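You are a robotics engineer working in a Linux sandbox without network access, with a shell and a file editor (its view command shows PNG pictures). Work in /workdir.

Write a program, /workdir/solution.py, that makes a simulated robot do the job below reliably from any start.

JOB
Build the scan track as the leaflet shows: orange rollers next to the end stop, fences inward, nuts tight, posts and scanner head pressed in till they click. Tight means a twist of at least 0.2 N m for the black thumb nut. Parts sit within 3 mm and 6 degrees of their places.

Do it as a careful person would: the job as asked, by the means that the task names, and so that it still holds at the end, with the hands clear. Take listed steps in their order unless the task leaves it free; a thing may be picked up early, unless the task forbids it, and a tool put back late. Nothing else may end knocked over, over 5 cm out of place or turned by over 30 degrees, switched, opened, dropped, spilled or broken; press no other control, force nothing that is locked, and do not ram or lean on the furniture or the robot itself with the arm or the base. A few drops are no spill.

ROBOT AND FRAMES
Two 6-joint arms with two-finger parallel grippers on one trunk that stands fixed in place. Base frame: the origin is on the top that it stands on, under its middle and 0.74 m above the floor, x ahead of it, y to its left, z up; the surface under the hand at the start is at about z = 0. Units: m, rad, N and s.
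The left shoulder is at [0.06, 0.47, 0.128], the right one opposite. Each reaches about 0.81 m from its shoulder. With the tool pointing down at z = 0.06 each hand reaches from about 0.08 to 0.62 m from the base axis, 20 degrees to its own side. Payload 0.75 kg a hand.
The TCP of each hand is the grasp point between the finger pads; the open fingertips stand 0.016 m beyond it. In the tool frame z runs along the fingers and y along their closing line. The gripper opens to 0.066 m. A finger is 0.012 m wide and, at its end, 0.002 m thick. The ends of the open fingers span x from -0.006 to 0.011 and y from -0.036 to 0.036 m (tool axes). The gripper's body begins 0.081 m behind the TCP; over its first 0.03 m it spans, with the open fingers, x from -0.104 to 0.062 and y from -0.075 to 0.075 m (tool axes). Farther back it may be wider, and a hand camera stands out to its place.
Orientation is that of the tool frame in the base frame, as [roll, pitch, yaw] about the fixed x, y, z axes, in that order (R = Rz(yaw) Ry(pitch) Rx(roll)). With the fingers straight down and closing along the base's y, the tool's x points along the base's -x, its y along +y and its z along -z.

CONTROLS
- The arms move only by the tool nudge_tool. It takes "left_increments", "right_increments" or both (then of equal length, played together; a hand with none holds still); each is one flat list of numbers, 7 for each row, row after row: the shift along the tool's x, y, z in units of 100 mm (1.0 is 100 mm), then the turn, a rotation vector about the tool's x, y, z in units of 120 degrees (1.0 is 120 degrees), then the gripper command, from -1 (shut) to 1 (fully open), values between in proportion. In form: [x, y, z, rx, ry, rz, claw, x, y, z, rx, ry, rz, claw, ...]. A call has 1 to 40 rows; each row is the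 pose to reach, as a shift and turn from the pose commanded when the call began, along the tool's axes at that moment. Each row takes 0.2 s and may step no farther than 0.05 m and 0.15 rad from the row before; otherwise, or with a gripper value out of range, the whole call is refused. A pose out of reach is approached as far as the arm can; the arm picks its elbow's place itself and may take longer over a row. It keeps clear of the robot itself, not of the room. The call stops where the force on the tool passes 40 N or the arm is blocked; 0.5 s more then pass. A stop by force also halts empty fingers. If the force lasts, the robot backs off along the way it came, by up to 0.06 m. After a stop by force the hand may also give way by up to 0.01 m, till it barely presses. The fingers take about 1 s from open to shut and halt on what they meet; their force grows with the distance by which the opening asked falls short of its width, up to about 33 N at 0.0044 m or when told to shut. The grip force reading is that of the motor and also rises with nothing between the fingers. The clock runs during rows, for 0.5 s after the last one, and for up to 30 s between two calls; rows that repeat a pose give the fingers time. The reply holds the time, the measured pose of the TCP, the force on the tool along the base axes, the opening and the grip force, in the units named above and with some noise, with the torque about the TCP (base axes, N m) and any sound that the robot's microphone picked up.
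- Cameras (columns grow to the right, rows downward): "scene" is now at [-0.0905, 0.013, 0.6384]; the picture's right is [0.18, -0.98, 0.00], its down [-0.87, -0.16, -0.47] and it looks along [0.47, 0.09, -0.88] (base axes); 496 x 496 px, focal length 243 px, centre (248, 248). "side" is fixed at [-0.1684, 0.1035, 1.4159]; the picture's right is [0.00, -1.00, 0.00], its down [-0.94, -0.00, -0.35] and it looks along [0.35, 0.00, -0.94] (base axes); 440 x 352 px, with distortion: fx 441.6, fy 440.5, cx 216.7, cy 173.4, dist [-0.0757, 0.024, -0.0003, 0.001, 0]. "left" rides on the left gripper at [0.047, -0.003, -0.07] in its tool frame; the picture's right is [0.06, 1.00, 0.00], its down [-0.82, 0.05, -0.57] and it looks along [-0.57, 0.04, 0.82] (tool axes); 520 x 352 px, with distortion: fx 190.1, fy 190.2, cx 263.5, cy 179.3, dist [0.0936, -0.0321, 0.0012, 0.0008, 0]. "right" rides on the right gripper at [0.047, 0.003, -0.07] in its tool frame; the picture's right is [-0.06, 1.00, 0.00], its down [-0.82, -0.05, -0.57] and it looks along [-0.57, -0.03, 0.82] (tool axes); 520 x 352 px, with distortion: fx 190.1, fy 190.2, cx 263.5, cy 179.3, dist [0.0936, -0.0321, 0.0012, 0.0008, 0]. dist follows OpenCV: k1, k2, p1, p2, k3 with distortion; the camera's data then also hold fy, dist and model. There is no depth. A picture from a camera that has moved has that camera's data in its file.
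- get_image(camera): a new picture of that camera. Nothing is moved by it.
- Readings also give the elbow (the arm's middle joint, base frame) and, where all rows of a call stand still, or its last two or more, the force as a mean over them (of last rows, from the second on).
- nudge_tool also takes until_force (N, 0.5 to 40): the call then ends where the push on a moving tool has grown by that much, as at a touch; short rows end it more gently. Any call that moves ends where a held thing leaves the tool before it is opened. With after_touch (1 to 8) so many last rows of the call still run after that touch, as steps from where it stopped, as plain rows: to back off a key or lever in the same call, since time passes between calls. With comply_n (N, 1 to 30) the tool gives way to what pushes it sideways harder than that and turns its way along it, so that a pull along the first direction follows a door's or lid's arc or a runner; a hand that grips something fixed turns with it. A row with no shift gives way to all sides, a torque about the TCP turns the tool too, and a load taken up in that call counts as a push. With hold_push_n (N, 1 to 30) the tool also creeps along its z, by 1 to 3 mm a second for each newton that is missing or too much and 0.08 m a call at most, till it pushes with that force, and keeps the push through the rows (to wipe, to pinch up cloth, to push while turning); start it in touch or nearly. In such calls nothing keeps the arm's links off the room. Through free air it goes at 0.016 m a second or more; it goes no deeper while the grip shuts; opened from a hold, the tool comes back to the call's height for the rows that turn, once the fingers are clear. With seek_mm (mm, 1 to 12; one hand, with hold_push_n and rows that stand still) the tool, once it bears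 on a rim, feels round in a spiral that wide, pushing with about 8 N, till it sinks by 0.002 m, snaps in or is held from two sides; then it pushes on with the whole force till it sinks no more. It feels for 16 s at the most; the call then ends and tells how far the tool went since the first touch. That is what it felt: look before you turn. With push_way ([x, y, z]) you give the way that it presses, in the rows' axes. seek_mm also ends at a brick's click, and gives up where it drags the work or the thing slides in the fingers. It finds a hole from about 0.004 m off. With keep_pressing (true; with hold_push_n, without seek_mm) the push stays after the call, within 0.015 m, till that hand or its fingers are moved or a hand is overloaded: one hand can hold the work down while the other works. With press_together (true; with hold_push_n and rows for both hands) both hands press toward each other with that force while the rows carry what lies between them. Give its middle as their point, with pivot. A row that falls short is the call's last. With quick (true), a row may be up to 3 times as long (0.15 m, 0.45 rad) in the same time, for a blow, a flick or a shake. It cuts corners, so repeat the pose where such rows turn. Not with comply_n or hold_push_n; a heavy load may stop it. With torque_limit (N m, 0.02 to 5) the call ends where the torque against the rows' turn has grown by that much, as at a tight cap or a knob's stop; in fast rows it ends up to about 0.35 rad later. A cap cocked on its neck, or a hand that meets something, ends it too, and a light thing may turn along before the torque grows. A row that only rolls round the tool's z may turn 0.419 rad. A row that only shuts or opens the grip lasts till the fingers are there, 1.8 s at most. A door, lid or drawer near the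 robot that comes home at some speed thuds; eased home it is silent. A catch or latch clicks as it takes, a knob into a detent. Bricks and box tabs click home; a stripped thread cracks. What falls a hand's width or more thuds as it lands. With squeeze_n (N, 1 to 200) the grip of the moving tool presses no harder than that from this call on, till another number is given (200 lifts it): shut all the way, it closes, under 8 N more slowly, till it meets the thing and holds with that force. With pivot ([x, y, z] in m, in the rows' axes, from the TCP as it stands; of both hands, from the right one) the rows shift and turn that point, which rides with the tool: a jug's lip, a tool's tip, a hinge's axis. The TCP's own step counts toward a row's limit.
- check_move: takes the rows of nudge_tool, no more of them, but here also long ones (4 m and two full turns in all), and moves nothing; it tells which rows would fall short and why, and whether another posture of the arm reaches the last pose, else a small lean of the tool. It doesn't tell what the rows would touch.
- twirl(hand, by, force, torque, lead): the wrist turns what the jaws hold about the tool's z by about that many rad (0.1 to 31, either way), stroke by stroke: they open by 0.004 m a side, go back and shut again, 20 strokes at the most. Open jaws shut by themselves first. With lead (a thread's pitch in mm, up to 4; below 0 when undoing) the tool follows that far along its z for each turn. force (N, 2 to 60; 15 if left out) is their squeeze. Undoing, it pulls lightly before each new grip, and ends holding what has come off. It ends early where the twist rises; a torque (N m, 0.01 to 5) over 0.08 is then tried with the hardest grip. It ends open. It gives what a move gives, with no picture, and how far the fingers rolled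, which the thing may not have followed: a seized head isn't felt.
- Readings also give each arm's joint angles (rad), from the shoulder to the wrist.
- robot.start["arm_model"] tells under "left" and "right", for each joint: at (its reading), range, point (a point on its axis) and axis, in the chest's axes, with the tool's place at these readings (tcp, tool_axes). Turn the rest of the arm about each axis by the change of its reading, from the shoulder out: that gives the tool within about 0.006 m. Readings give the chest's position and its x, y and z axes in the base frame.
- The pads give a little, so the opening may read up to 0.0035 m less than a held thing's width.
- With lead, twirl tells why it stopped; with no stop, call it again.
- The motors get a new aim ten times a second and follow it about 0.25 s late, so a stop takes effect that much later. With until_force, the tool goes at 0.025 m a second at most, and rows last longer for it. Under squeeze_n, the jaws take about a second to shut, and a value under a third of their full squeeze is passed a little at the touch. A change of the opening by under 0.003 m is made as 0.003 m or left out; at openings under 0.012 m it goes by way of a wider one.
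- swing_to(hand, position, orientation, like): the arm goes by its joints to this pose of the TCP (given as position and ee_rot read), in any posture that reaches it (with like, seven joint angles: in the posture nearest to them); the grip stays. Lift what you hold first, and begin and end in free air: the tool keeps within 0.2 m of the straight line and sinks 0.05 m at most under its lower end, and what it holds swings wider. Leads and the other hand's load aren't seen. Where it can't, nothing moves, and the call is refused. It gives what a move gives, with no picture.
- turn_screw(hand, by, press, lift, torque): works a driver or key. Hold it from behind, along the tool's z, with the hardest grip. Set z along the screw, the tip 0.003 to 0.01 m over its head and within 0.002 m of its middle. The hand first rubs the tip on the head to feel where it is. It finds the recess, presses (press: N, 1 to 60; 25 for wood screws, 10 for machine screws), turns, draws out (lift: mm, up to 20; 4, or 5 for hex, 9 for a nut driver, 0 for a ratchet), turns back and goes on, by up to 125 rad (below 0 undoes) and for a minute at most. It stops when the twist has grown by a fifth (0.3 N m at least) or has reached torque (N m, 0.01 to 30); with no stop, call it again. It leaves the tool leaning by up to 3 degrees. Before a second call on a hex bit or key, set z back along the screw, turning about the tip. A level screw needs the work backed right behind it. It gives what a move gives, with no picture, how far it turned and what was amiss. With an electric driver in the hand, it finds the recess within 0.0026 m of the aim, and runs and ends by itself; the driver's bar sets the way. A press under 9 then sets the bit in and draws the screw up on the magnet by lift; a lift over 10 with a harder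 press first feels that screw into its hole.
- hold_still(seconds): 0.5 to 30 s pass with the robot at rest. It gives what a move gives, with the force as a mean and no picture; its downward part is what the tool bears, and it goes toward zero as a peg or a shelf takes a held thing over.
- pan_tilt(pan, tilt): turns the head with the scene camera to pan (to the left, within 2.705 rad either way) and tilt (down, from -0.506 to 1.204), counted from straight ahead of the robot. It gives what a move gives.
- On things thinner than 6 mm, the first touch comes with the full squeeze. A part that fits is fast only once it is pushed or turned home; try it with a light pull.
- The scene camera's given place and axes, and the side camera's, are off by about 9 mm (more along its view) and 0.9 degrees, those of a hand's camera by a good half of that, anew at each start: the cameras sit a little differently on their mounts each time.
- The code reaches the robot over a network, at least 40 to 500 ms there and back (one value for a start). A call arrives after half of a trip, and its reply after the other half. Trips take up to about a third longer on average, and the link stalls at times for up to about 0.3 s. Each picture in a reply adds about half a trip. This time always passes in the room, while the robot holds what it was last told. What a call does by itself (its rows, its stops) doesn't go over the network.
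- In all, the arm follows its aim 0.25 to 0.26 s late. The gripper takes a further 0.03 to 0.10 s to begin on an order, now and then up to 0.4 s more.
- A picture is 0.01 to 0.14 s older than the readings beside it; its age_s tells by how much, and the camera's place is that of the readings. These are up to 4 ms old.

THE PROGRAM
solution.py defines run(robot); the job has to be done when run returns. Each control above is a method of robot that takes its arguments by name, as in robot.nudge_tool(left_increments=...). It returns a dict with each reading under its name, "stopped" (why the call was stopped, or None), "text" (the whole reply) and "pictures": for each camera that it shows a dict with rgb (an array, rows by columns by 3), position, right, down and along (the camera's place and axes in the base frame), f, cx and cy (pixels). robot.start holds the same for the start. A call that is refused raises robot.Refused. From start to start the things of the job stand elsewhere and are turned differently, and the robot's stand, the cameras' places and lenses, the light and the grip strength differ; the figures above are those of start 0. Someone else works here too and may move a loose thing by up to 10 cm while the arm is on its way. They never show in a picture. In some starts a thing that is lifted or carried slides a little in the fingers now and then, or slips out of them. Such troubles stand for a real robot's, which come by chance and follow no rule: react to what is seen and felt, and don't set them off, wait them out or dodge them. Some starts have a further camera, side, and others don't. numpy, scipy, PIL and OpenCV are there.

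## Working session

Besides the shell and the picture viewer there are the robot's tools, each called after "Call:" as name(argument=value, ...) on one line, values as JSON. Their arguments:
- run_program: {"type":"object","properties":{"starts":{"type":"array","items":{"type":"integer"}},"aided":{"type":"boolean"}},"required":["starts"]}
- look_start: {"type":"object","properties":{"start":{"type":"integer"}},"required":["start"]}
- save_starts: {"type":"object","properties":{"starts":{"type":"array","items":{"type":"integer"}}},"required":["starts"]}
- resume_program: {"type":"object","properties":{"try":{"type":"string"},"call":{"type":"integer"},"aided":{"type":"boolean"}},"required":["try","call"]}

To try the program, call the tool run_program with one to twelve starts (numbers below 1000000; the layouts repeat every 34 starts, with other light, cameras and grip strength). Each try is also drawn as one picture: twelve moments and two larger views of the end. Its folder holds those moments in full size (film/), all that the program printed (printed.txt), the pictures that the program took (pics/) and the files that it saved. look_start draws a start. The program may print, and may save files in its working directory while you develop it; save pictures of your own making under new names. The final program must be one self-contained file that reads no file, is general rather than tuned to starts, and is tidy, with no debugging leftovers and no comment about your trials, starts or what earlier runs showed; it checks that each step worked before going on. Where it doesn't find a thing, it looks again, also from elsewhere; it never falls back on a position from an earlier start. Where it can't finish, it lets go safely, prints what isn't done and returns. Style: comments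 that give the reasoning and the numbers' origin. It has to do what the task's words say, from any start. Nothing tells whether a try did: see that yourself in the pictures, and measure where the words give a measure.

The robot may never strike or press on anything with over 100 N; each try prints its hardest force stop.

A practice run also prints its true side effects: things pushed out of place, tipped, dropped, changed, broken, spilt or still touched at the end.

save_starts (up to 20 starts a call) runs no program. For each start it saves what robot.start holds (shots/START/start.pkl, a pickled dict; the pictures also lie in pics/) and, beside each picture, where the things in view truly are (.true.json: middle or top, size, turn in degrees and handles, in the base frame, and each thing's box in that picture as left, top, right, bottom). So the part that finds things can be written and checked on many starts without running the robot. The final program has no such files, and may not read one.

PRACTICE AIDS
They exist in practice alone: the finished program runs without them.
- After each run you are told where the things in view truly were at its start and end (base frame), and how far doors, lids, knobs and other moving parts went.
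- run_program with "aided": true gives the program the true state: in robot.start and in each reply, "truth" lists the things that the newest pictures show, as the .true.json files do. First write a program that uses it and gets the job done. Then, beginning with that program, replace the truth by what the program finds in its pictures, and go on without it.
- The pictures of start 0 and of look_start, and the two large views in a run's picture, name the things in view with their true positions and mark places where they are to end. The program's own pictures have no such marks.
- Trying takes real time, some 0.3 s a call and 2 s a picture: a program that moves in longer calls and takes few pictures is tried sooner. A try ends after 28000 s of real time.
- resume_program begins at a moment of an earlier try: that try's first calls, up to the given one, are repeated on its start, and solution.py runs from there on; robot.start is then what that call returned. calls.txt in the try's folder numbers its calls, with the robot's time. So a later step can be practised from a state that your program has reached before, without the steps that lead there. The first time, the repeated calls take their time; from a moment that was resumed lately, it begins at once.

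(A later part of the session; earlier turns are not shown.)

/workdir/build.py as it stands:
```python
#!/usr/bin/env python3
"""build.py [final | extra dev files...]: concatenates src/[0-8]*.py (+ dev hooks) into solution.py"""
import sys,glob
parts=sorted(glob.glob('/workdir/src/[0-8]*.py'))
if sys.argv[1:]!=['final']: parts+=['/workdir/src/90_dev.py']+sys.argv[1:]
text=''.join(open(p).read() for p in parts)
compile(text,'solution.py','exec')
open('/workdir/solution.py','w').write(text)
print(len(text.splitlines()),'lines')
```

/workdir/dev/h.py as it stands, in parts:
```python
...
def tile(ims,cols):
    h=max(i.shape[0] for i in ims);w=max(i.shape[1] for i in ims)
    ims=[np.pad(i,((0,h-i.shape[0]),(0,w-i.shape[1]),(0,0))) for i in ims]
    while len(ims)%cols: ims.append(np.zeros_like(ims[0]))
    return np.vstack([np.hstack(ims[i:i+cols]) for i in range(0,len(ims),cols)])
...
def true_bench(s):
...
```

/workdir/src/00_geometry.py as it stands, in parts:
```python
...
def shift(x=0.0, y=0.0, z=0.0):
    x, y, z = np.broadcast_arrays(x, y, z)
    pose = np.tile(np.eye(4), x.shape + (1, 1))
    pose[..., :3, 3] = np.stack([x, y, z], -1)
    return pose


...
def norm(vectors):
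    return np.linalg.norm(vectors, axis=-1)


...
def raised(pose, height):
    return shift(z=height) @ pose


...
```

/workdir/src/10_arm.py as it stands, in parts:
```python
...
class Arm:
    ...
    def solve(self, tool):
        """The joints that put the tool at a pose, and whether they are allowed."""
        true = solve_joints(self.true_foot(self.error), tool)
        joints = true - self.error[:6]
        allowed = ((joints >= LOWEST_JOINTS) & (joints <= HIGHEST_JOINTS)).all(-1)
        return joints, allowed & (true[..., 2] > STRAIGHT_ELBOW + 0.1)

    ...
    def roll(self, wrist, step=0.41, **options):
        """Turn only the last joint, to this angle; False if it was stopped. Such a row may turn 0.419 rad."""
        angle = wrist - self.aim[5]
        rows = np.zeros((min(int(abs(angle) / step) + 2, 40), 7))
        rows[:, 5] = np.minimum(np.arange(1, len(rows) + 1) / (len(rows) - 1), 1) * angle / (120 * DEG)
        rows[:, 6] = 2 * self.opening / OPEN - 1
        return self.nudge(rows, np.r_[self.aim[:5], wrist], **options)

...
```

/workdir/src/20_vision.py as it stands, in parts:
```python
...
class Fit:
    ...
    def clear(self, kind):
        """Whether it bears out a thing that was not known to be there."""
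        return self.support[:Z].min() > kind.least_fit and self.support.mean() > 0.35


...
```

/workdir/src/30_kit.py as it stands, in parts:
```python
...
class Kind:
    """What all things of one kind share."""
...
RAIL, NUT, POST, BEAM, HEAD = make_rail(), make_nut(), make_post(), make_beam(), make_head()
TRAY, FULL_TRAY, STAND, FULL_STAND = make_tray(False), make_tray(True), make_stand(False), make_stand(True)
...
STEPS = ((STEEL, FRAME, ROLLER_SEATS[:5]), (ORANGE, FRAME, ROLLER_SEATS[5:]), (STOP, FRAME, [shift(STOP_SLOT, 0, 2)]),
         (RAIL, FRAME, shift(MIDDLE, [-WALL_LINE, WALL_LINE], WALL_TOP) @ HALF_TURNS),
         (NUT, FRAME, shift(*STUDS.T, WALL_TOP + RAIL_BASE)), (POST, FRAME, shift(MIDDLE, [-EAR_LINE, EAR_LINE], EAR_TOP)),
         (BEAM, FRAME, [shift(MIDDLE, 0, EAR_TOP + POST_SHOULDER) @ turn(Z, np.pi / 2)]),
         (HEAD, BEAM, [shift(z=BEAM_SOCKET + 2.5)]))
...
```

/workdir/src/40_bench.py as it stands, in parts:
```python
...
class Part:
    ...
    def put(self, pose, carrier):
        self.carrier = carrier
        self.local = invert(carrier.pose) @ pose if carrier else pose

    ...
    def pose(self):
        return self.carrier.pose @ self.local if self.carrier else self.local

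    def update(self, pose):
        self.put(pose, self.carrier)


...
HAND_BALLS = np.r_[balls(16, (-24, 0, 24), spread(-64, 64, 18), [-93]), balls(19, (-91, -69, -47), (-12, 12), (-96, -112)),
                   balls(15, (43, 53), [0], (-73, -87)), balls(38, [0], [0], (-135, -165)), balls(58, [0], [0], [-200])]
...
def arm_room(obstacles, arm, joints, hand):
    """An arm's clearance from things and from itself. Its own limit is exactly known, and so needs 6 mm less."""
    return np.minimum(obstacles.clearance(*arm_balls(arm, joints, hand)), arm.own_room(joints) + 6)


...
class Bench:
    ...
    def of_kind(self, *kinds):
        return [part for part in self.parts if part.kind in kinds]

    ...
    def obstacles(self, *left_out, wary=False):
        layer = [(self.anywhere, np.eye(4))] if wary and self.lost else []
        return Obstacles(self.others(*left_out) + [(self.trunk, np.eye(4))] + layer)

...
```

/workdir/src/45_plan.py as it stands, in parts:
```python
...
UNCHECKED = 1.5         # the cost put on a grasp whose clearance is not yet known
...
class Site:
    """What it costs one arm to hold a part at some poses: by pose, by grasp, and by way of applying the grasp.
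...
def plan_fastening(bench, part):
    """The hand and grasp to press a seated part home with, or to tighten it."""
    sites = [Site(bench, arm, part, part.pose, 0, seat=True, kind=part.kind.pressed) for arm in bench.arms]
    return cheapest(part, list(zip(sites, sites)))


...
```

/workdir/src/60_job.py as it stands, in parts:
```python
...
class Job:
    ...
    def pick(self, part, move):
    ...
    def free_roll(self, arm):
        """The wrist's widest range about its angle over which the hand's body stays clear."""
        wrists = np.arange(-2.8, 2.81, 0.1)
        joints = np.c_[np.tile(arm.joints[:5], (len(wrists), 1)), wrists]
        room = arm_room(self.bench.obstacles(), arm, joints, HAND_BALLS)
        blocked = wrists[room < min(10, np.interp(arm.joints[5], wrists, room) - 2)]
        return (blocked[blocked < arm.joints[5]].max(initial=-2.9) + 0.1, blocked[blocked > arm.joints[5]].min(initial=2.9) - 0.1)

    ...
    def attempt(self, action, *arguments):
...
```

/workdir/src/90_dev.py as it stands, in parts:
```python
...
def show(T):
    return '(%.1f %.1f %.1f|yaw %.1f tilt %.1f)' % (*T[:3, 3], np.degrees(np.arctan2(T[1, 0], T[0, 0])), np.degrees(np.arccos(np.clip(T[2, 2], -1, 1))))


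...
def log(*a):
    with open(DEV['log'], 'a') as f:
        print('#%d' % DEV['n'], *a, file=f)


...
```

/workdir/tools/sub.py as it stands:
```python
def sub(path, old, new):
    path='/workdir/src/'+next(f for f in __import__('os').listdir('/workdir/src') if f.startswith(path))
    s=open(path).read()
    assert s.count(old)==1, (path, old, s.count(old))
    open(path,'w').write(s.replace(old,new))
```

```bash
cd /workdir && grep -h -A3 "first turn" runs/01[5-8]_start*/dev.log | grep -E "first turn" | awk '{for(i=1;i<=NF;i++) if($i=="turn") print $(i+1)}' | sort -n | uniq -c | head -30; grep -A4 "first turn [0-2]\." runs/01[5-8]_start*/dev.log | cut -c1-150 | head -60; cat dev/t_roll.py; cat src/90_dev.py
```

```text
      2 0.18
      1 4.45
      1 4.65
      1 4.71
      1 4.81
      2 4.82
      3 4.83
      1 4.84
      2 4.85
      3 4.86
      1 4.87
      1 4.88
      5 4.89
      2 4.90
      2 4.91
      5 4.92
      2 4.93
      4 4.94
      3 4.95
      3 4.98
      4 4.99
      4 5.00
      5 5.01
      3 5.02
      2 5.03
      1 5.04
      1 5.05
      2 5.07
      1 5.11
      1 5.13
runs/018_start35/dev.log:#366   first turn 0.18 [-3.3  3.5  8.7] 0.08
runs/018_start35/dev.log-#367   pull 3 4.5 [ 0.3  0.8 -1.7]
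runs/018_start35/dev.log-#371   fit frame (222.2 222.7 6.4|yaw -9.0 tilt 0.2) moved [0.0 -0.1 0.0|-0.0 -0.0 0.0] sd [0.1 0.2 0.3|0.1 0.1 0.1] score 0.
runs/018_start35/dev.log-#371   fit nut (99.6 317.2 87.9|yaw -38.8 tilt 0.6) moved [-0.2 0.1 0.3|-0.1 0.1 -0.0] sd [0.4 0.2 0.5|0.8 1.0 0.8] score 0.4
runs/018_start35/dev.log-#374   over [ 0.16  0.31 -1.38] [-0.8  0.7  0.2]
--
runs/018_start35/dev.log:#378   first turn 0.18 [-1.5 10.  10.2] 0.05
runs/018_start35/dev.log-#379   pull 3 0.3 [  2.5  -4.4 -22. ]
runs/018_start35/dev.log-#383 RESULT nut [-0.0 0.0 8.4|-0.0 0.0 0.0]
runs/018_start35/dev.log-#383 PLAN nut left cost 4.8 final False (100.9 318.6 81.4|yaw -129.0 tilt 179.8) None
runs/018_start35/dev.log-#385   fit frame (221.6 223.7 6.4|yaw -8.9 tilt 0.2) moved [-0.7 0.9 -0.0|-0.0 0.0 0.0] sd [0.3 0.4 0.4|0.1 0.1 0.2] score 0.
from h import *
for s in map(int,sys.argv[1:]):
    b=true_bench(s); job=Job.__new__(Job); job.bench=b; out=[]
    for kind,base,poses in STEPS[:5]:
        F=b.of_kind(base)[0]
        for p,S in zip(b.of_kind(kind),poses): p.put(F.pose@S,F)
    for p in b.of_kind(NUT):
        p.update(raised(p.pose,8.4)); o=''
        m=plan_fastening(b,p)
        for arm in b.arms:
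            site=Site(b,arm,p,p.pose,0,seat=True); mm=cheapest(p,[(site,site)])
            if mm:
                arm.joints=arm.solve(p.pose@mm.pick@shift(z=8))[0]; lo,hi=job.free_roll(arm)
                o+='%s%s%.0f[%.1f %.1f]'%('*'*(m.arm is arm),arm.hand[0],mm.cost,lo,hi)
                if m.arm is arm and hi-lo<4: o+=' <<< r=%.0f t=%.0f '%(norm(p.pose[:2,3]-arm.foot[:2,3]),np.degrees(np.arccos(-mm.pick[2,2])))
        out.append(o)
    if any('<<<' in o for o in out): print(s,' | '.join(out))


# ================================================================ development hooks (not in the final file)
import pickle, os, time, sys, traceback, glob
np.set_printoptions(suppress=True, precision=2, linewidth=200)
DEV = dict(n=0, base=0, pics=0, draw=True, t0=time.time(), depth=0, out='dbg', log='dev.log')
KINDS = {name: value for name, value in list(globals().items()) if isinstance(value, Kind)}


def show(T):
    return '(%.1f %.1f %.1f|yaw %.1f tilt %.1f)' % (*T[:3, 3], np.degrees(np.arctan2(T[1, 0], T[0, 0])), np.degrees(np.arccos(np.clip(T[2, 2], -1, 1))))


def show6(s):
    return '[%.1f %.1f %.1f|%.1f %.1f %.1f]' % (*s[:3], *np.degrees(s[3:]))


def log(*a):
    with open(DEV['log'], 'a') as f:
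        print('#%d' % DEV['n'], *a, file=f)


class Logged:
    def __init__(self, robot):
        self._r, self.start, self.Refused = robot, robot.start, robot.Refused
        self._f = open('log.pkl', 'wb')
        pickle.dump(('start', None, robot.start), self._f)

    def __getattr__(self, name):
        def call(**kw):
            DEV['n'] += 1
            try:
                r = getattr(self._r, name)(**kw)
            except self.Refused as e:
                log('REFUSED', name, e)
                pickle.dump((name, kw, str(e)), self._f)
                raise
            s = dict(r)
            if s.get('pictures'):
                s['pictures'] = {c: dict(p, rgb=cv2.imencode('.png', p['rgb'])[1]) for c, p in s['pictures'].items()}
            pickle.dump((name, kw, s), self._f)
            self._f.flush()
            if r.get('stopped'):
                log('STOPPED', name, r['stopped'])
            extra = [l for l in r.get('text', '').splitlines() if 'joints allow a turn' not in l and not l.startswith(('stops so far', 'stopped in', 'left_', 'right_', 't:', 'chest', 'head pan'))]
            if extra and name != 'get_image':
                log('TEXT', name, ' | '.join(extra))
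            return r
        return call


_measure, _detect = measure, detect


def overlay(picture, kind, prior, fit, others):
    k = 2
    im = picture.rgb.copy()
    im[picture.hidden] = im[picture.hidden] // 2 + np.array([25, 0, 25], np.uint8)
    im = cv2.resize(np.ascontiguousarray(im[..., ::-1]), None, fx=k, fy=k, interpolation=cv2.INTER_CUBIC)
    for pose, col in ((prior, (255, 0, 255)), (fit.pose, (0, 255, 0))):
        for u, v in Outline(picture, kind.shape, pose, others).pixels:
            x, y = int(round((u + .5) * k - .5)), int(round((v + .5) * k - .5))
            im[y:y + 1 + (col[1] > 0), x:x + 1 + (col[1] > 0)] = col
    cv2.putText(im, '#%d %s %.2f' % (DEV['n'], kind.name, fit.score), (5, 20), 0, 0.7, (0, 255, 255), 2)
    os.makedirs(DEV['out'], exist_ok=True)
    name = '%s/%04d_%s' % (DEV['out'], DEV['n'], kind.name.split()[-1])
    name += '_%d' % len(glob.glob(name + '*'))
    cv2.imwrite(name + '.jpg', im, [cv2.IMWRITE_JPEG_QUALITY, 92])


def measure(picture, kind, prior, covariance, others=(), slides=()):
    fit = _measure(picture, kind, prior, covariance, others, slides)
    if not DEV['depth']:
        names = {id(k.shape): n for n, k in KINDS.items()}
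        with open('cases.pkl', 'ab') as f:
            pickle.dump(dict(n=DEV['n'], kind=names[id(kind.shape)], camera=picture.pose, hidden=cv2.imencode('.png', picture.hidden.astype(np.uint8))[1], grey=picture.grey,
                             prior=prior, covariance=covariance, others=[(names[id(a)], b) for a, b in others], slide=slides, pose=fit.pose, support=fit.support, by=sys._getframe(2).f_code.co_name), f)
        sd = np.sqrt(np.diag(np.linalg.inv(fit.information + np.linalg.inv(covariance))))
        log('  fit', kind.name, show(fit.pose), 'moved', show6(step_between(prior, fit.pose)), 'sd', show6(sd), 'score %.2f' % fit.score, fit.support, 'col %.2f' % colour_score(picture, kind, fit.pose))
        if DEV['draw']:
            overlay(picture, kind, prior, fit, others)
    return fit


def detect(picture, kind, rests, count, *more):
    DEV['depth'] += 1
    fits = _detect(picture, kind, rests, count, *more)
    DEV['depth'] -= 1
    log('  detect', kind.name, count, *['%s %.2f' % (show(f.pose), f.score) for f in fits])
    return fits


class Saver(pickle.Pickler):
    def persistent_id(self, obj):
        if isinstance(obj, Kind):
            return next(n for n, k in KINDS.items() if k is obj)
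        if isinstance(obj, Logged) or obj is DEV.get('robot', self):
            return 'robot'
        if isinstance(obj, type) and obj.__name__ in ('Arm', 'Part', 'Bench', 'Shape', 'Job', 'Move', 'Site'):
            return 'class ' + obj.__name__


class Loader(pickle.Unpickler):
    def persistent_load(self, pid):
        return DEV['robot'] if pid == 'robot' else globals()[pid[6:]] if pid.startswith('class ') else KINDS[pid]


def checkpoint(obj, tag=''):
    os.makedirs('ck', exist_ok=True)
    with open('ck/%04d.pkl' % DEV['n'], 'wb') as f:
        Saver(f).dump(obj)
    log('CHECKPOINT', tag, 'real %.0f s' % (time.time() - DEV['t0']))


def restore(path):
    DEV['n'] = int(os.path.basename(path)[:4])
    return Loader(open(path, 'rb')).load()


_run = globals().get('run')


def run(robot):
    robot = DEV['robot'] = Logged(robot)
    try:
        globals().get('experiment', _run)(robot)
    except Exception:
        log(traceback.format_exc())
        print(traceback.format_exc()[-500:])
    log('END real %.0f s' % (time.time() - DEV['t0']))
```

```bash
cd /workdir && PYTHONPATH=tools python3 - <<'EOF'
from sub import sub
sub('30', '''    wrist = (0.0, 2.0)          # the wrist's angle at the seat: best within the second number of the first
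''', '')
sub('30', '''    kind.wrist = (-2.3, 0.3)                # wound back, so that the first stroke is a long one
''', '')
sub('45', '''        easy_tilt, (best_wrist, easy_wrist) = (kind.easy_tilt, kind.wrist) if seat else (Kind.easy_tilt, Kind.wrist)
''', '''        easy_tilt, self.screwing = kind.easy_tilt if seat else Kind.easy_tilt, seat and kind is NUT
''')
sub('45', '''                 + (np.maximum(np.abs(joints[0, ..., 5] - best_wrist) - easy_wrist, 0) / 0.6) ** 2
''', '''                 + (np.maximum(np.abs(joints[0, ..., 5]) - 2, 0) / 0.6) ** 2
''')
sub('45', '''        self.costs[index] += np.inf if blocked else (max(7 - room, 0) / 2.2) ** 2 - UNCHECKED
''', '''        self.costs[index] += np.inf if blocked else (max(7 - room, 0) / 2.2) ** 2 - UNCHECKED
        if self.screwing and not blocked:       # the shorter the strokes, the more of them it takes
            self.costs[index] += 12 / (free_roll(self.obstacles, self.arm, joints[0])[1] - joints[0, 5] + 0.2)
''')
sub('40', '''def within_reach(points):''', '''def free_roll(obstacles, arm, joints):
    """The wrist's widest range about its angle over which the hand's body stays clear."""
    wrists = np.arange(-2.8, 2.81, 0.1)
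    room = arm_room(obstacles, arm, np.c_[np.tile(joints[:5], (len(wrists), 1)), wrists], HAND_BALLS)
    blocked = wrists[room < min(10, np.interp(joints[5], wrists, room) - 2)]
    return blocked[blocked < joints[5]].max(initial=-2.9) + 0.1, blocked[blocked > joints[5]].min(initial=2.9) - 0.1


def within_reach(points):''')
sub('60', '''    def free_roll(self, arm):
        """The wrist's widest range about its angle over which the hand's body stays clear."""
        wrists = np.arange(-2.8, 2.81, 0.1)
        joints = np.c_[np.tile(arm.joints[:5], (len(wrists), 1)), wrists]
        room = arm_room(self.bench.obstacles(), arm, joints, HAND_BALLS)
        blocked = wrists[room < min(10, np.interp(arm.joints[5], wrists, room) - 2)]
        return (blocked[blocked < arm.joints[5]].max(initial=-2.9) + 0.1, blocked[blocked > arm.joints[5]].min(initial=2.9) - 0.1)

''', '')
sub('60', 'arm.roll(self.free_roll(arm)[1], torque_limit=0.25)', 'arm.roll(free_roll(self.bench.obstacles(), arm, arm.joints)[1], torque_limit=0.25)')
sub('60', 'first, last = self.free_roll(arm)', 'first, last = free_roll(self.bench.obstacles(), arm, arm.joints)')
EOF
python3 build.py && cat > dev/t_roll.py <<'EOF'
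from h import *
import time
for s in map(int,sys.argv[1:]):
    b=true_bench(s); out=[]; t0=time.time()
    for kind,base,poses in STEPS[:5]:
        F=b.of_kind(base)[0]
        for p,S in zip(b.of_kind(kind),poses): p.put(F.pose@S,F)
    for p in b.of_kind(NUT):
        p.update(raised(p.pose,8.4))
        m=plan_fastening(b,p); arm=m.arm
        j=arm.solve(p.pose@m.pick@shift(z=8))[0]; lo,hi=free_roll(b.obstacles(),arm,j)
        o='%s%.0f[%.1f (%.1f) %.1f]'%(arm.hand[0],m.cost,lo,j[5],hi)
        if hi-lo<4 or m.cost>12: o+=' <<< r=%.0f t=%.0f '%(norm(p.pose[:2,3]-arm.foot[:2,3]),np.degrees(np.arccos(-m.pick[2,2])))
        out.append(o)
    print(s,' | '.join(out),'%.1fs'%(time.time()-t0))
EOF
PYTHONPATH=dev python3 dev/t_roll.py $(seq 0 33)
```

```text
2104 linesTraceback (most recent call last):
  File "/workdir/dev/t_roll.py", line 1, in <module>
    from h import *
  File "/workdir/dev/h.py", line 2, in <module>
    import numpy as np,cv2
ModuleNotFoundError: No module named 'cv2'
```

```bash
cd /workdir && echo $PYTHONPATH; python3 dev/t_roll.py $(seq 0 33)
```

```text
0 l5[-2.8 (-2.1) 2.8] | l5[-2.8 (-2.2) 2.8] | l5[-2.8 (-2.0) 2.8] | l5[-2.8 (-2.2) 2.8] 0.7s
1 l5[-2.8 (-2.1) 2.8] | l18[-0.5 (-0.6) 0.5] <<< r=154 t=0  | l5[-2.8 (-2.1) 2.8] | l5[-2.8 (-2.0) 2.8] 0.6s
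2 l5[-2.8 (-2.0) 2.8] | l5[-2.8 (-2.0) 2.8] | r5[-2.8 (-2.2) 2.8] | r5[-2.8 (-2.0) 2.8] 0.6s
3 l5[-2.8 (-2.0) 2.8] | l5[-2.8 (-2.0) 2.8] | r5[-2.8 (-2.1) 2.8] | r5[-2.8 (-2.2) 2.8] 0.8s
4 l5[-2.8 (-2.1) 2.8] | l5[-2.8 (-2.1) 2.8] | r5[-2.8 (-2.2) 2.8] | r5[-2.8 (-2.1) 2.8] 0.6s
5 l5[-2.8 (-2.0) 2.8] | l5[-2.8 (-2.0) 2.8] | r5[-2.8 (-2.1) 2.8] | r6[-2.8 (-2.0) 2.8] 0.6s
6 l5[-2.8 (-2.0) 2.8] | l5[-2.8 (-2.0) 2.8] | r5[-2.8 (-2.0) 2.8] | r5[-2.8 (-2.0) 2.8] 0.6s
7 l5[-2.8 (-2.0) 2.8] | l5[-2.8 (-2.0) 2.8] | r5[-2.8 (-2.0) 2.8] | r5[-2.8 (-2.0) 2.8] 0.6s
8 l5[-2.8 (-2.0) 2.8] | l5[-2.8 (-2.0) 2.8] | r5[-2.8 (-2.0) 2.8] | r5[-2.8 (-2.2) 2.8] 0.6s
9 l5[-2.8 (-2.2) 2.8] | l5[-2.8 (-2.1) 2.8] | r5[-2.8 (-2.0) 2.8] | r5[-2.8 (-2.0) 2.8] 0.6s
10 l5[-2.8 (-2.2) 2.8] | l5[-2.8 (-2.1) 2.8] | r5[-2.8 (-2.1) 2.8] | l5[-2.8 (-2.0) 2.8] 0.8s
11 l5[-2.8 (-2.0) 2.8] | l5[-2.8 (-2.2) 2.8] | r5[-2.8 (-2.1) 2.8] | r6[-2.8 (-2.1) 2.8] 1.0s
12 l5[-2.8 (-2.0) 2.8] | l5[-2.8 (-2.2) 2.8] | r5[-2.8 (-2.0) 2.8] | r5[-2.8 (-2.1) 2.8] 0.8s
13 r5[-2.8 (-2.1) 2.8] | r5[-2.8 (-2.1) 2.8] | l5[-2.8 (-2.1) 2.8] | l5[-2.8 (-2.0) 2.8] 1.0s
14 l5[-2.8 (-2.1) 2.8] | l5[-2.8 (-2.1) 2.8] | r5[-2.8 (-2.1) 2.8] | r5[-2.8 (-2.1) 2.8] 0.8s
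15 l5[-2.8 (-2.0) 2.8] | l5[-2.8 (-2.2) 2.8] | r5[-2.8 (-2.0) 2.8] | r5[-2.8 (-2.0) 2.8] 0.8s
16 l5[-2.8 (-2.0) 2.8] | l5[-2.8 (-2.0) 2.8] | l5[-2.8 (-2.1) 2.8] | l11[-2.8 (-2.2) 2.8] 0.8s
17 l5[-2.8 (-2.2) 2.8] | l5[-2.8 (-2.1) 2.8] | r5[-2.8 (-2.2) 2.8] | r5[-2.8 (-2.0) 2.8] 1.0s
18 l5[-2.8 (-2.0) 2.8] | l5[-2.8 (-2.2) 2.8] | r5[-2.8 (-2.1) 2.8] | r5[-2.8 (-2.1) 2.8] 0.8s
19 l5[-2.8 (-2.0) 2.8] | l5[-2.8 (-2.1) 2.8] | l5[-2.8 (-2.1) 2.8] | l5[-2.8 (-2.1) 2.8] 0.8s
20 l5[-2.8 (-2.0) 2.8] | l5[-2.8 (-2.0) 2.8] | r5[-2.8 (-2.1) 2.8] | r5[-2.8 (-2.1) 2.8] 0.7s
21 l5[-2.8 (-2.2) 2.8] | l5[-2.8 (-2.1) 2.8] | r5[-2.8 (-2.0) 2.8] | r5[-2.8 (-2.0) 2.8] 0.8s
22 l5[-2.8 (-2.1) 2.8] | l5[-2.8 (-2.1) 2.8] | r5[-2.8 (-2.1) 2.8] | r5[-2.8 (-2.1) 2.8] 0.8s
23 r5[-2.8 (-2.0) 2.8] | r5[-2.8 (-2.1) 2.8] | l5[-2.8 (-2.1) 2.8] | l5[-2.8 (-2.2) 2.8] 1.0s
24 l5[-2.8 (-2.2) 2.8] | l5[-2.8 (-2.0) 2.8] | l5[-2.8 (-2.1) 2.8] | l10[-2.8 (-2.1) 2.8] 0.8s
25 l5[-2.8 (-2.2) 2.8] | l5[-2.8 (-2.1) 2.8] | r5[-2.8 (-2.1) 2.8] | l5[-2.8 (-2.0) 2.8] 1.0s
26 l5[-2.8 (-1.9) 2.8] | l5[-2.8 (-2.1) 2.8] | r5[-2.8 (-2.2) 2.8] | r11[-2.8 (-2.2) 2.8] 0.8s
27 l5[-2.8 (-2.1) 2.8] | l5[-2.8 (-2.1) 2.8] | r5[-2.8 (-2.2) 2.8] | r5[-2.8 (-2.2) 2.8] 0.8s
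28 l5[-2.8 (-2.2) 2.8] | l5[-2.8 (-2.1) 2.8] | r5[-2.8 (-2.2) 2.8] | r5[-2.8 (-2.2) 2.8] 0.8s
29 l5[-2.8 (-2.0) 2.8] | l5[-2.8 (-2.2) 2.8] | l5[-2.8 (-2.0) 2.8] | r5[-2.8 (-2.0) 2.8] 1.1s
30 l5[-2.8 (-2.0) 2.8] | l5[-2.8 (-2.0) 2.8] | r5[-2.8 (-2.0) 2.8] | r5[-2.8 (-2.0) 2.8] 0.8s
31 l5[-2.8 (-2.0) 2.8] | l5[-2.8 (-2.0) 2.8] | r5[-2.8 (-2.1) 2.8] | r33[-2.8 (-2.3) 2.8] <<< r=564 t=4  0.8s
32 l5[-2.8 (-2.1) 2.8] | l5[-2.8 (-2.1) 2.8] | r5[-2.8 (-2.2) 2.8] | r5[-2.8 (-2.2) 2.8] 0.8s
33 l5[-2.8 (-2.1) 2.8] | l5[-2.8 (-2.0) 2.8] | l5[-2.8 (-2.1) 2.8] | l37[-2.8 (-2.6) 2.8] <<< r=574 t=4  1.0s
```

```bash
cd /workdir
cat > dev/e_prep.py <<'EOF'
def experiment(robot):
    job = Job(robot)
    job.attempt(job.prepare)
    for p in job.bench.parts:
        log('PART', p.kind.name, show(p.pose), p.carrier and p.carrier.kind.name)
        print(p.kind.name, show(p.pose)) if p.kind in (HEAD, STAND) else None
EOF
python3 build.py dev/e_prep.py
```

```text
2110 lines
```

Call:
run_program(starts=[2,7,27])

```text
start 2: the program ran to its end; ended at 151 s after 48 calls; force stops 0; side effects: none; picture: runs/020_start2/film.png
truly, at the start (base frame, m): track frame middle [0.331, -0.05, 0.03], turned -98.0 degrees; steel roller middle [0.278, 0.24, 0.024], turned 180.0 degrees; steel roller middle [0.368, 0.24, 0.024], turned 0.0 degrees; steel roller middle [0.416, 0.24, 0.024], turned 180.0 degrees; steel roller middle [0.506, 0.24, 0.024], turned 0.0 degrees; steel roller middle [0.554, 0.24, 0.024], turned 180.0 degrees; brake roller middle [0.322, 0.24, 0.024], turned 0.0 degrees; brake roller middle [0.46, 0.24, 0.024], turned 0.0 degrees; end stop middle [0.615, -0.461, 0.033], turned 4.0 degrees; guide rail middle [0.519, -0.088, 0.015], turned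 -91.0 degrees; guide rail middle [0.566, -0.045, 0.015], turned -90.0 degrees; arch beam middle [0.412, -0.557, 0.008], turned 173.0 degrees; black thumb nut middle [0.223, -0.307, 0.007], turned 161.0 degrees; black thumb nut middle [0.391, -0.367, 0.007], turned 98.0 degrees; black thumb nut middle [0.32, -0.311, 0.007], turned 73.0 degrees; black thumb nut middle [0.292, -0.388, 0.007], turned 78.0 degrees
truly, at the end (base frame, m): track frame middle [0.331, -0.05, 0.03], turned -98.0 degrees; steel roller middle [0.278, 0.24, 0.024], turned 180.0 degrees; steel roller middle [0.368, 0.24, 0.024], turned 0.0 degrees; steel roller middle [0.416, 0.24, 0.024], turned 180.0 degrees; steel roller middle [0.506, 0.24, 0.024], turned 0.0 degrees; steel roller middle [0.554, 0.24, 0.024], turned 180.0 degrees; brake roller middle [0.322, 0.24, 0.024], turned 0.0 degrees; brake roller middle [0.46, 0.24, 0.024], turned 0.0 degrees; end stop middle [0.615, -0.461, 0.033], turned 4.0 degrees; guide rail middle [0.519, -0.088, 0.015], turned -91.0 degrees; guide rail middle [0.566, -0.045, 0.015], turned -90.0 degrees; arch beam middle [0.412, -0.557, 0.008], turned 173.0 degrees; black thumb nut middle [0.223, -0.307, 0.007], turned 161.0 degrees; black thumb nut middle [0.391, -0.367, 0.007], turned 98.0 degrees; black thumb nut middle [0.32, -0.311, 0.007], turned 73.0 degrees; black thumb nut middle [0.292, -0.388, 0.007], turned 78.0 degrees
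stand (471.2 -374.3 0.9|yaw 1.4 tilt 0.2)
scanner head (551.7 -350.0 12.4|yaw -163.4 tilt 0.1)

start 7: the program ran to its end; ended at 165 s after 50 calls; force stops 0; side effects: none; picture: runs/020_start7/film.png
truly, at the start (base frame, m): track frame middle [0.333, 0.011, 0.03], turned -92.0 degrees; steel roller middle [0.278, 0.29, 0.024], turned 180.0 degrees; steel roller middle [0.368, 0.29, 0.024], turned 0.0 degrees; steel roller middle [0.416, 0.29, 0.024], turned 180.0 degrees; steel roller middle [0.506, 0.29, 0.024], turned 0.0 degrees; steel roller middle [0.554, 0.29, 0.024], turned 180.0 degrees; brake roller middle [0.322, 0.29, 0.024], turned 0.0 degrees; brake roller middle [0.46, 0.29, 0.024], turned 0.0 degrees; end stop middle [0.594, -0.391, 0.033], turned 17.0 degrees; guide rail middle [0.499, 0.014, 0.015], turned -94.0 degrees; guide rail middle [0.552, -0.001, 0.015], turned -90.0 degrees; arch beam middle [0.403, -0.39, 0.008], turned -96.0 degrees; black thumb nut middle [0.109, -0.146, 0.007], turned 18.0 degrees; black thumb nut middle [0.112, -0.323, 0.007], turned -17.0 degrees; black thumb nut middle [0.343, -0.219, 0.007], turned -132.0 degrees; black thumb nut middle [0.21, -0.257, 0.007], turned -153.0 degrees
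truly, at the end (base frame, m): track frame middle [0.333, 0.011, 0.03], turned -92.0 degrees; steel roller middle [0.278, 0.29, 0.024], turned 180.0 degrees; steel roller middle [0.368, 0.29, 0.024], turned 0.0 degrees; steel roller middle [0.416, 0.29, 0.024], turned 180.0 degrees; steel roller middle [0.506, 0.29, 0.024], turned 0.0 degrees; steel roller middle [0.554, 0.29, 0.024], turned 180.0 degrees; brake roller middle [0.322, 0.29, 0.024], turned 0.0 degrees; brake roller middle [0.46, 0.29, 0.024], turned 0.0 degrees; end stop middle [0.594, -0.391, 0.033], turned 17.0 degrees; guide rail middle [0.499, 0.014, 0.015], turned -94.0 degrees; guide rail middle [0.552, -0.001, 0.015], turned -90.0 degrees; arch beam middle [0.403, -0.39, 0.008], turned -96.0 degrees; black thumb nut middle [0.109, -0.146, 0.007], turned 18.0 degrees; black thumb nut middle [0.112, -0.323, 0.007], turned -17.0 degrees; black thumb nut middle [0.343, -0.219, 0.007], turned -132.0 degrees; black thumb nut middle [0.21, -0.257, 0.007], turned -153.0 degrees
stand (465.0 -332.4 0.8|yaw 0.1 tilt 0.1)
scanner head (527.8 -336.3 20.5|yaw 0.1 tilt 89.8)

start 27: the program ran to its end; ended at 168 s after 49 calls; force stops 0; side effects: none; picture: runs/020_start27/film.png
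truly, at the start (base frame, m): track frame middle [0.354, -0.043, 0.03], turned -89.0 degrees; steel roller middle [0.278, 0.24, 0.024], turned 180.0 degrees; steel roller middle [0.368, 0.24, 0.024], turned 0.0 degrees; steel roller middle [0.416, 0.24, 0.024], turned 180.0 degrees; steel roller middle [0.506, 0.24, 0.024], turned 0.0 degrees; steel roller middle [0.554, 0.24, 0.024], turned 180.0 degrees; brake roller middle [0.322, 0.24, 0.024], turned 0.0 degrees; brake roller middle [0.46, 0.24, 0.024], turned 0.0 degrees; end stop middle [0.589, -0.438, 0.033], turned 165.0 degrees; guide rail middle [0.515, -0.028, 0.015], turned -91.0 degrees; guide rail middle [0.562, -0.037, 0.015], turned -91.0 degrees; arch beam middle [0.409, -0.432, 0.008], turned -93.0 degrees; black thumb nut middle [0.177, -0.212, 0.007], turned -136.0 degrees; black thumb nut middle [0.274, -0.345, 0.007], turned -180.0 degrees; black thumb nut middle [0.267, -0.266, 0.007], turned 73.0 degrees; black thumb nut middle [0.341, -0.374, 0.007], turned -22.0 degrees
truly, at the end (base frame, m): track frame middle [0.354, -0.043, 0.03], turned -89.0 degrees; steel roller middle [0.278, 0.24, 0.024], turned 180.0 degrees; steel roller middle [0.368, 0.24, 0.024], turned 0.0 degrees; steel roller middle [0.416, 0.24, 0.024], turned 180.0 degrees; steel roller middle [0.506, 0.24, 0.024], turned 0.0 degrees; steel roller middle [0.554, 0.24, 0.024], turned 180.0 degrees; brake roller middle [0.322, 0.24, 0.024], turned 0.0 degrees; brake roller middle [0.46, 0.24, 0.024], turned 0.0 degrees; end stop middle [0.589, -0.438, 0.033], turned 165.0 degrees; guide rail middle [0.515, -0.028, 0.015], turned -91.0 degrees; guide rail middle [0.562, -0.037, 0.015], turned -91.0 degrees; arch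 beam middle [0.409, -0.432, 0.008], turned -93.0 degrees; black thumb nut middle [0.177, -0.212, 0.007], turned -136.0 degrees; black thumb nut middle [0.274, -0.345, 0.007], turned -180.0 degrees; black thumb nut middle [0.267, -0.266, 0.007], turned 73.0 degrees; black thumb nut middle [0.341, -0.374, 0.007], turned -22.0 degrees
stand (470.2 -384.2 -0.3|yaw -0.9 tilt 0.1)
scanner head (469.9 -384.6 20.8|yaw -0.8 tilt 1.1)
```

```bash
cd /workdir && python3 build.py && rm -rf src_021 && cp -r src src_021 && df -h /workdir | tail -1 && du -sh runs
```

```text
2104 lines
/dev/vda        252G  4.6G   77G   6% /
2.9G	runs
```

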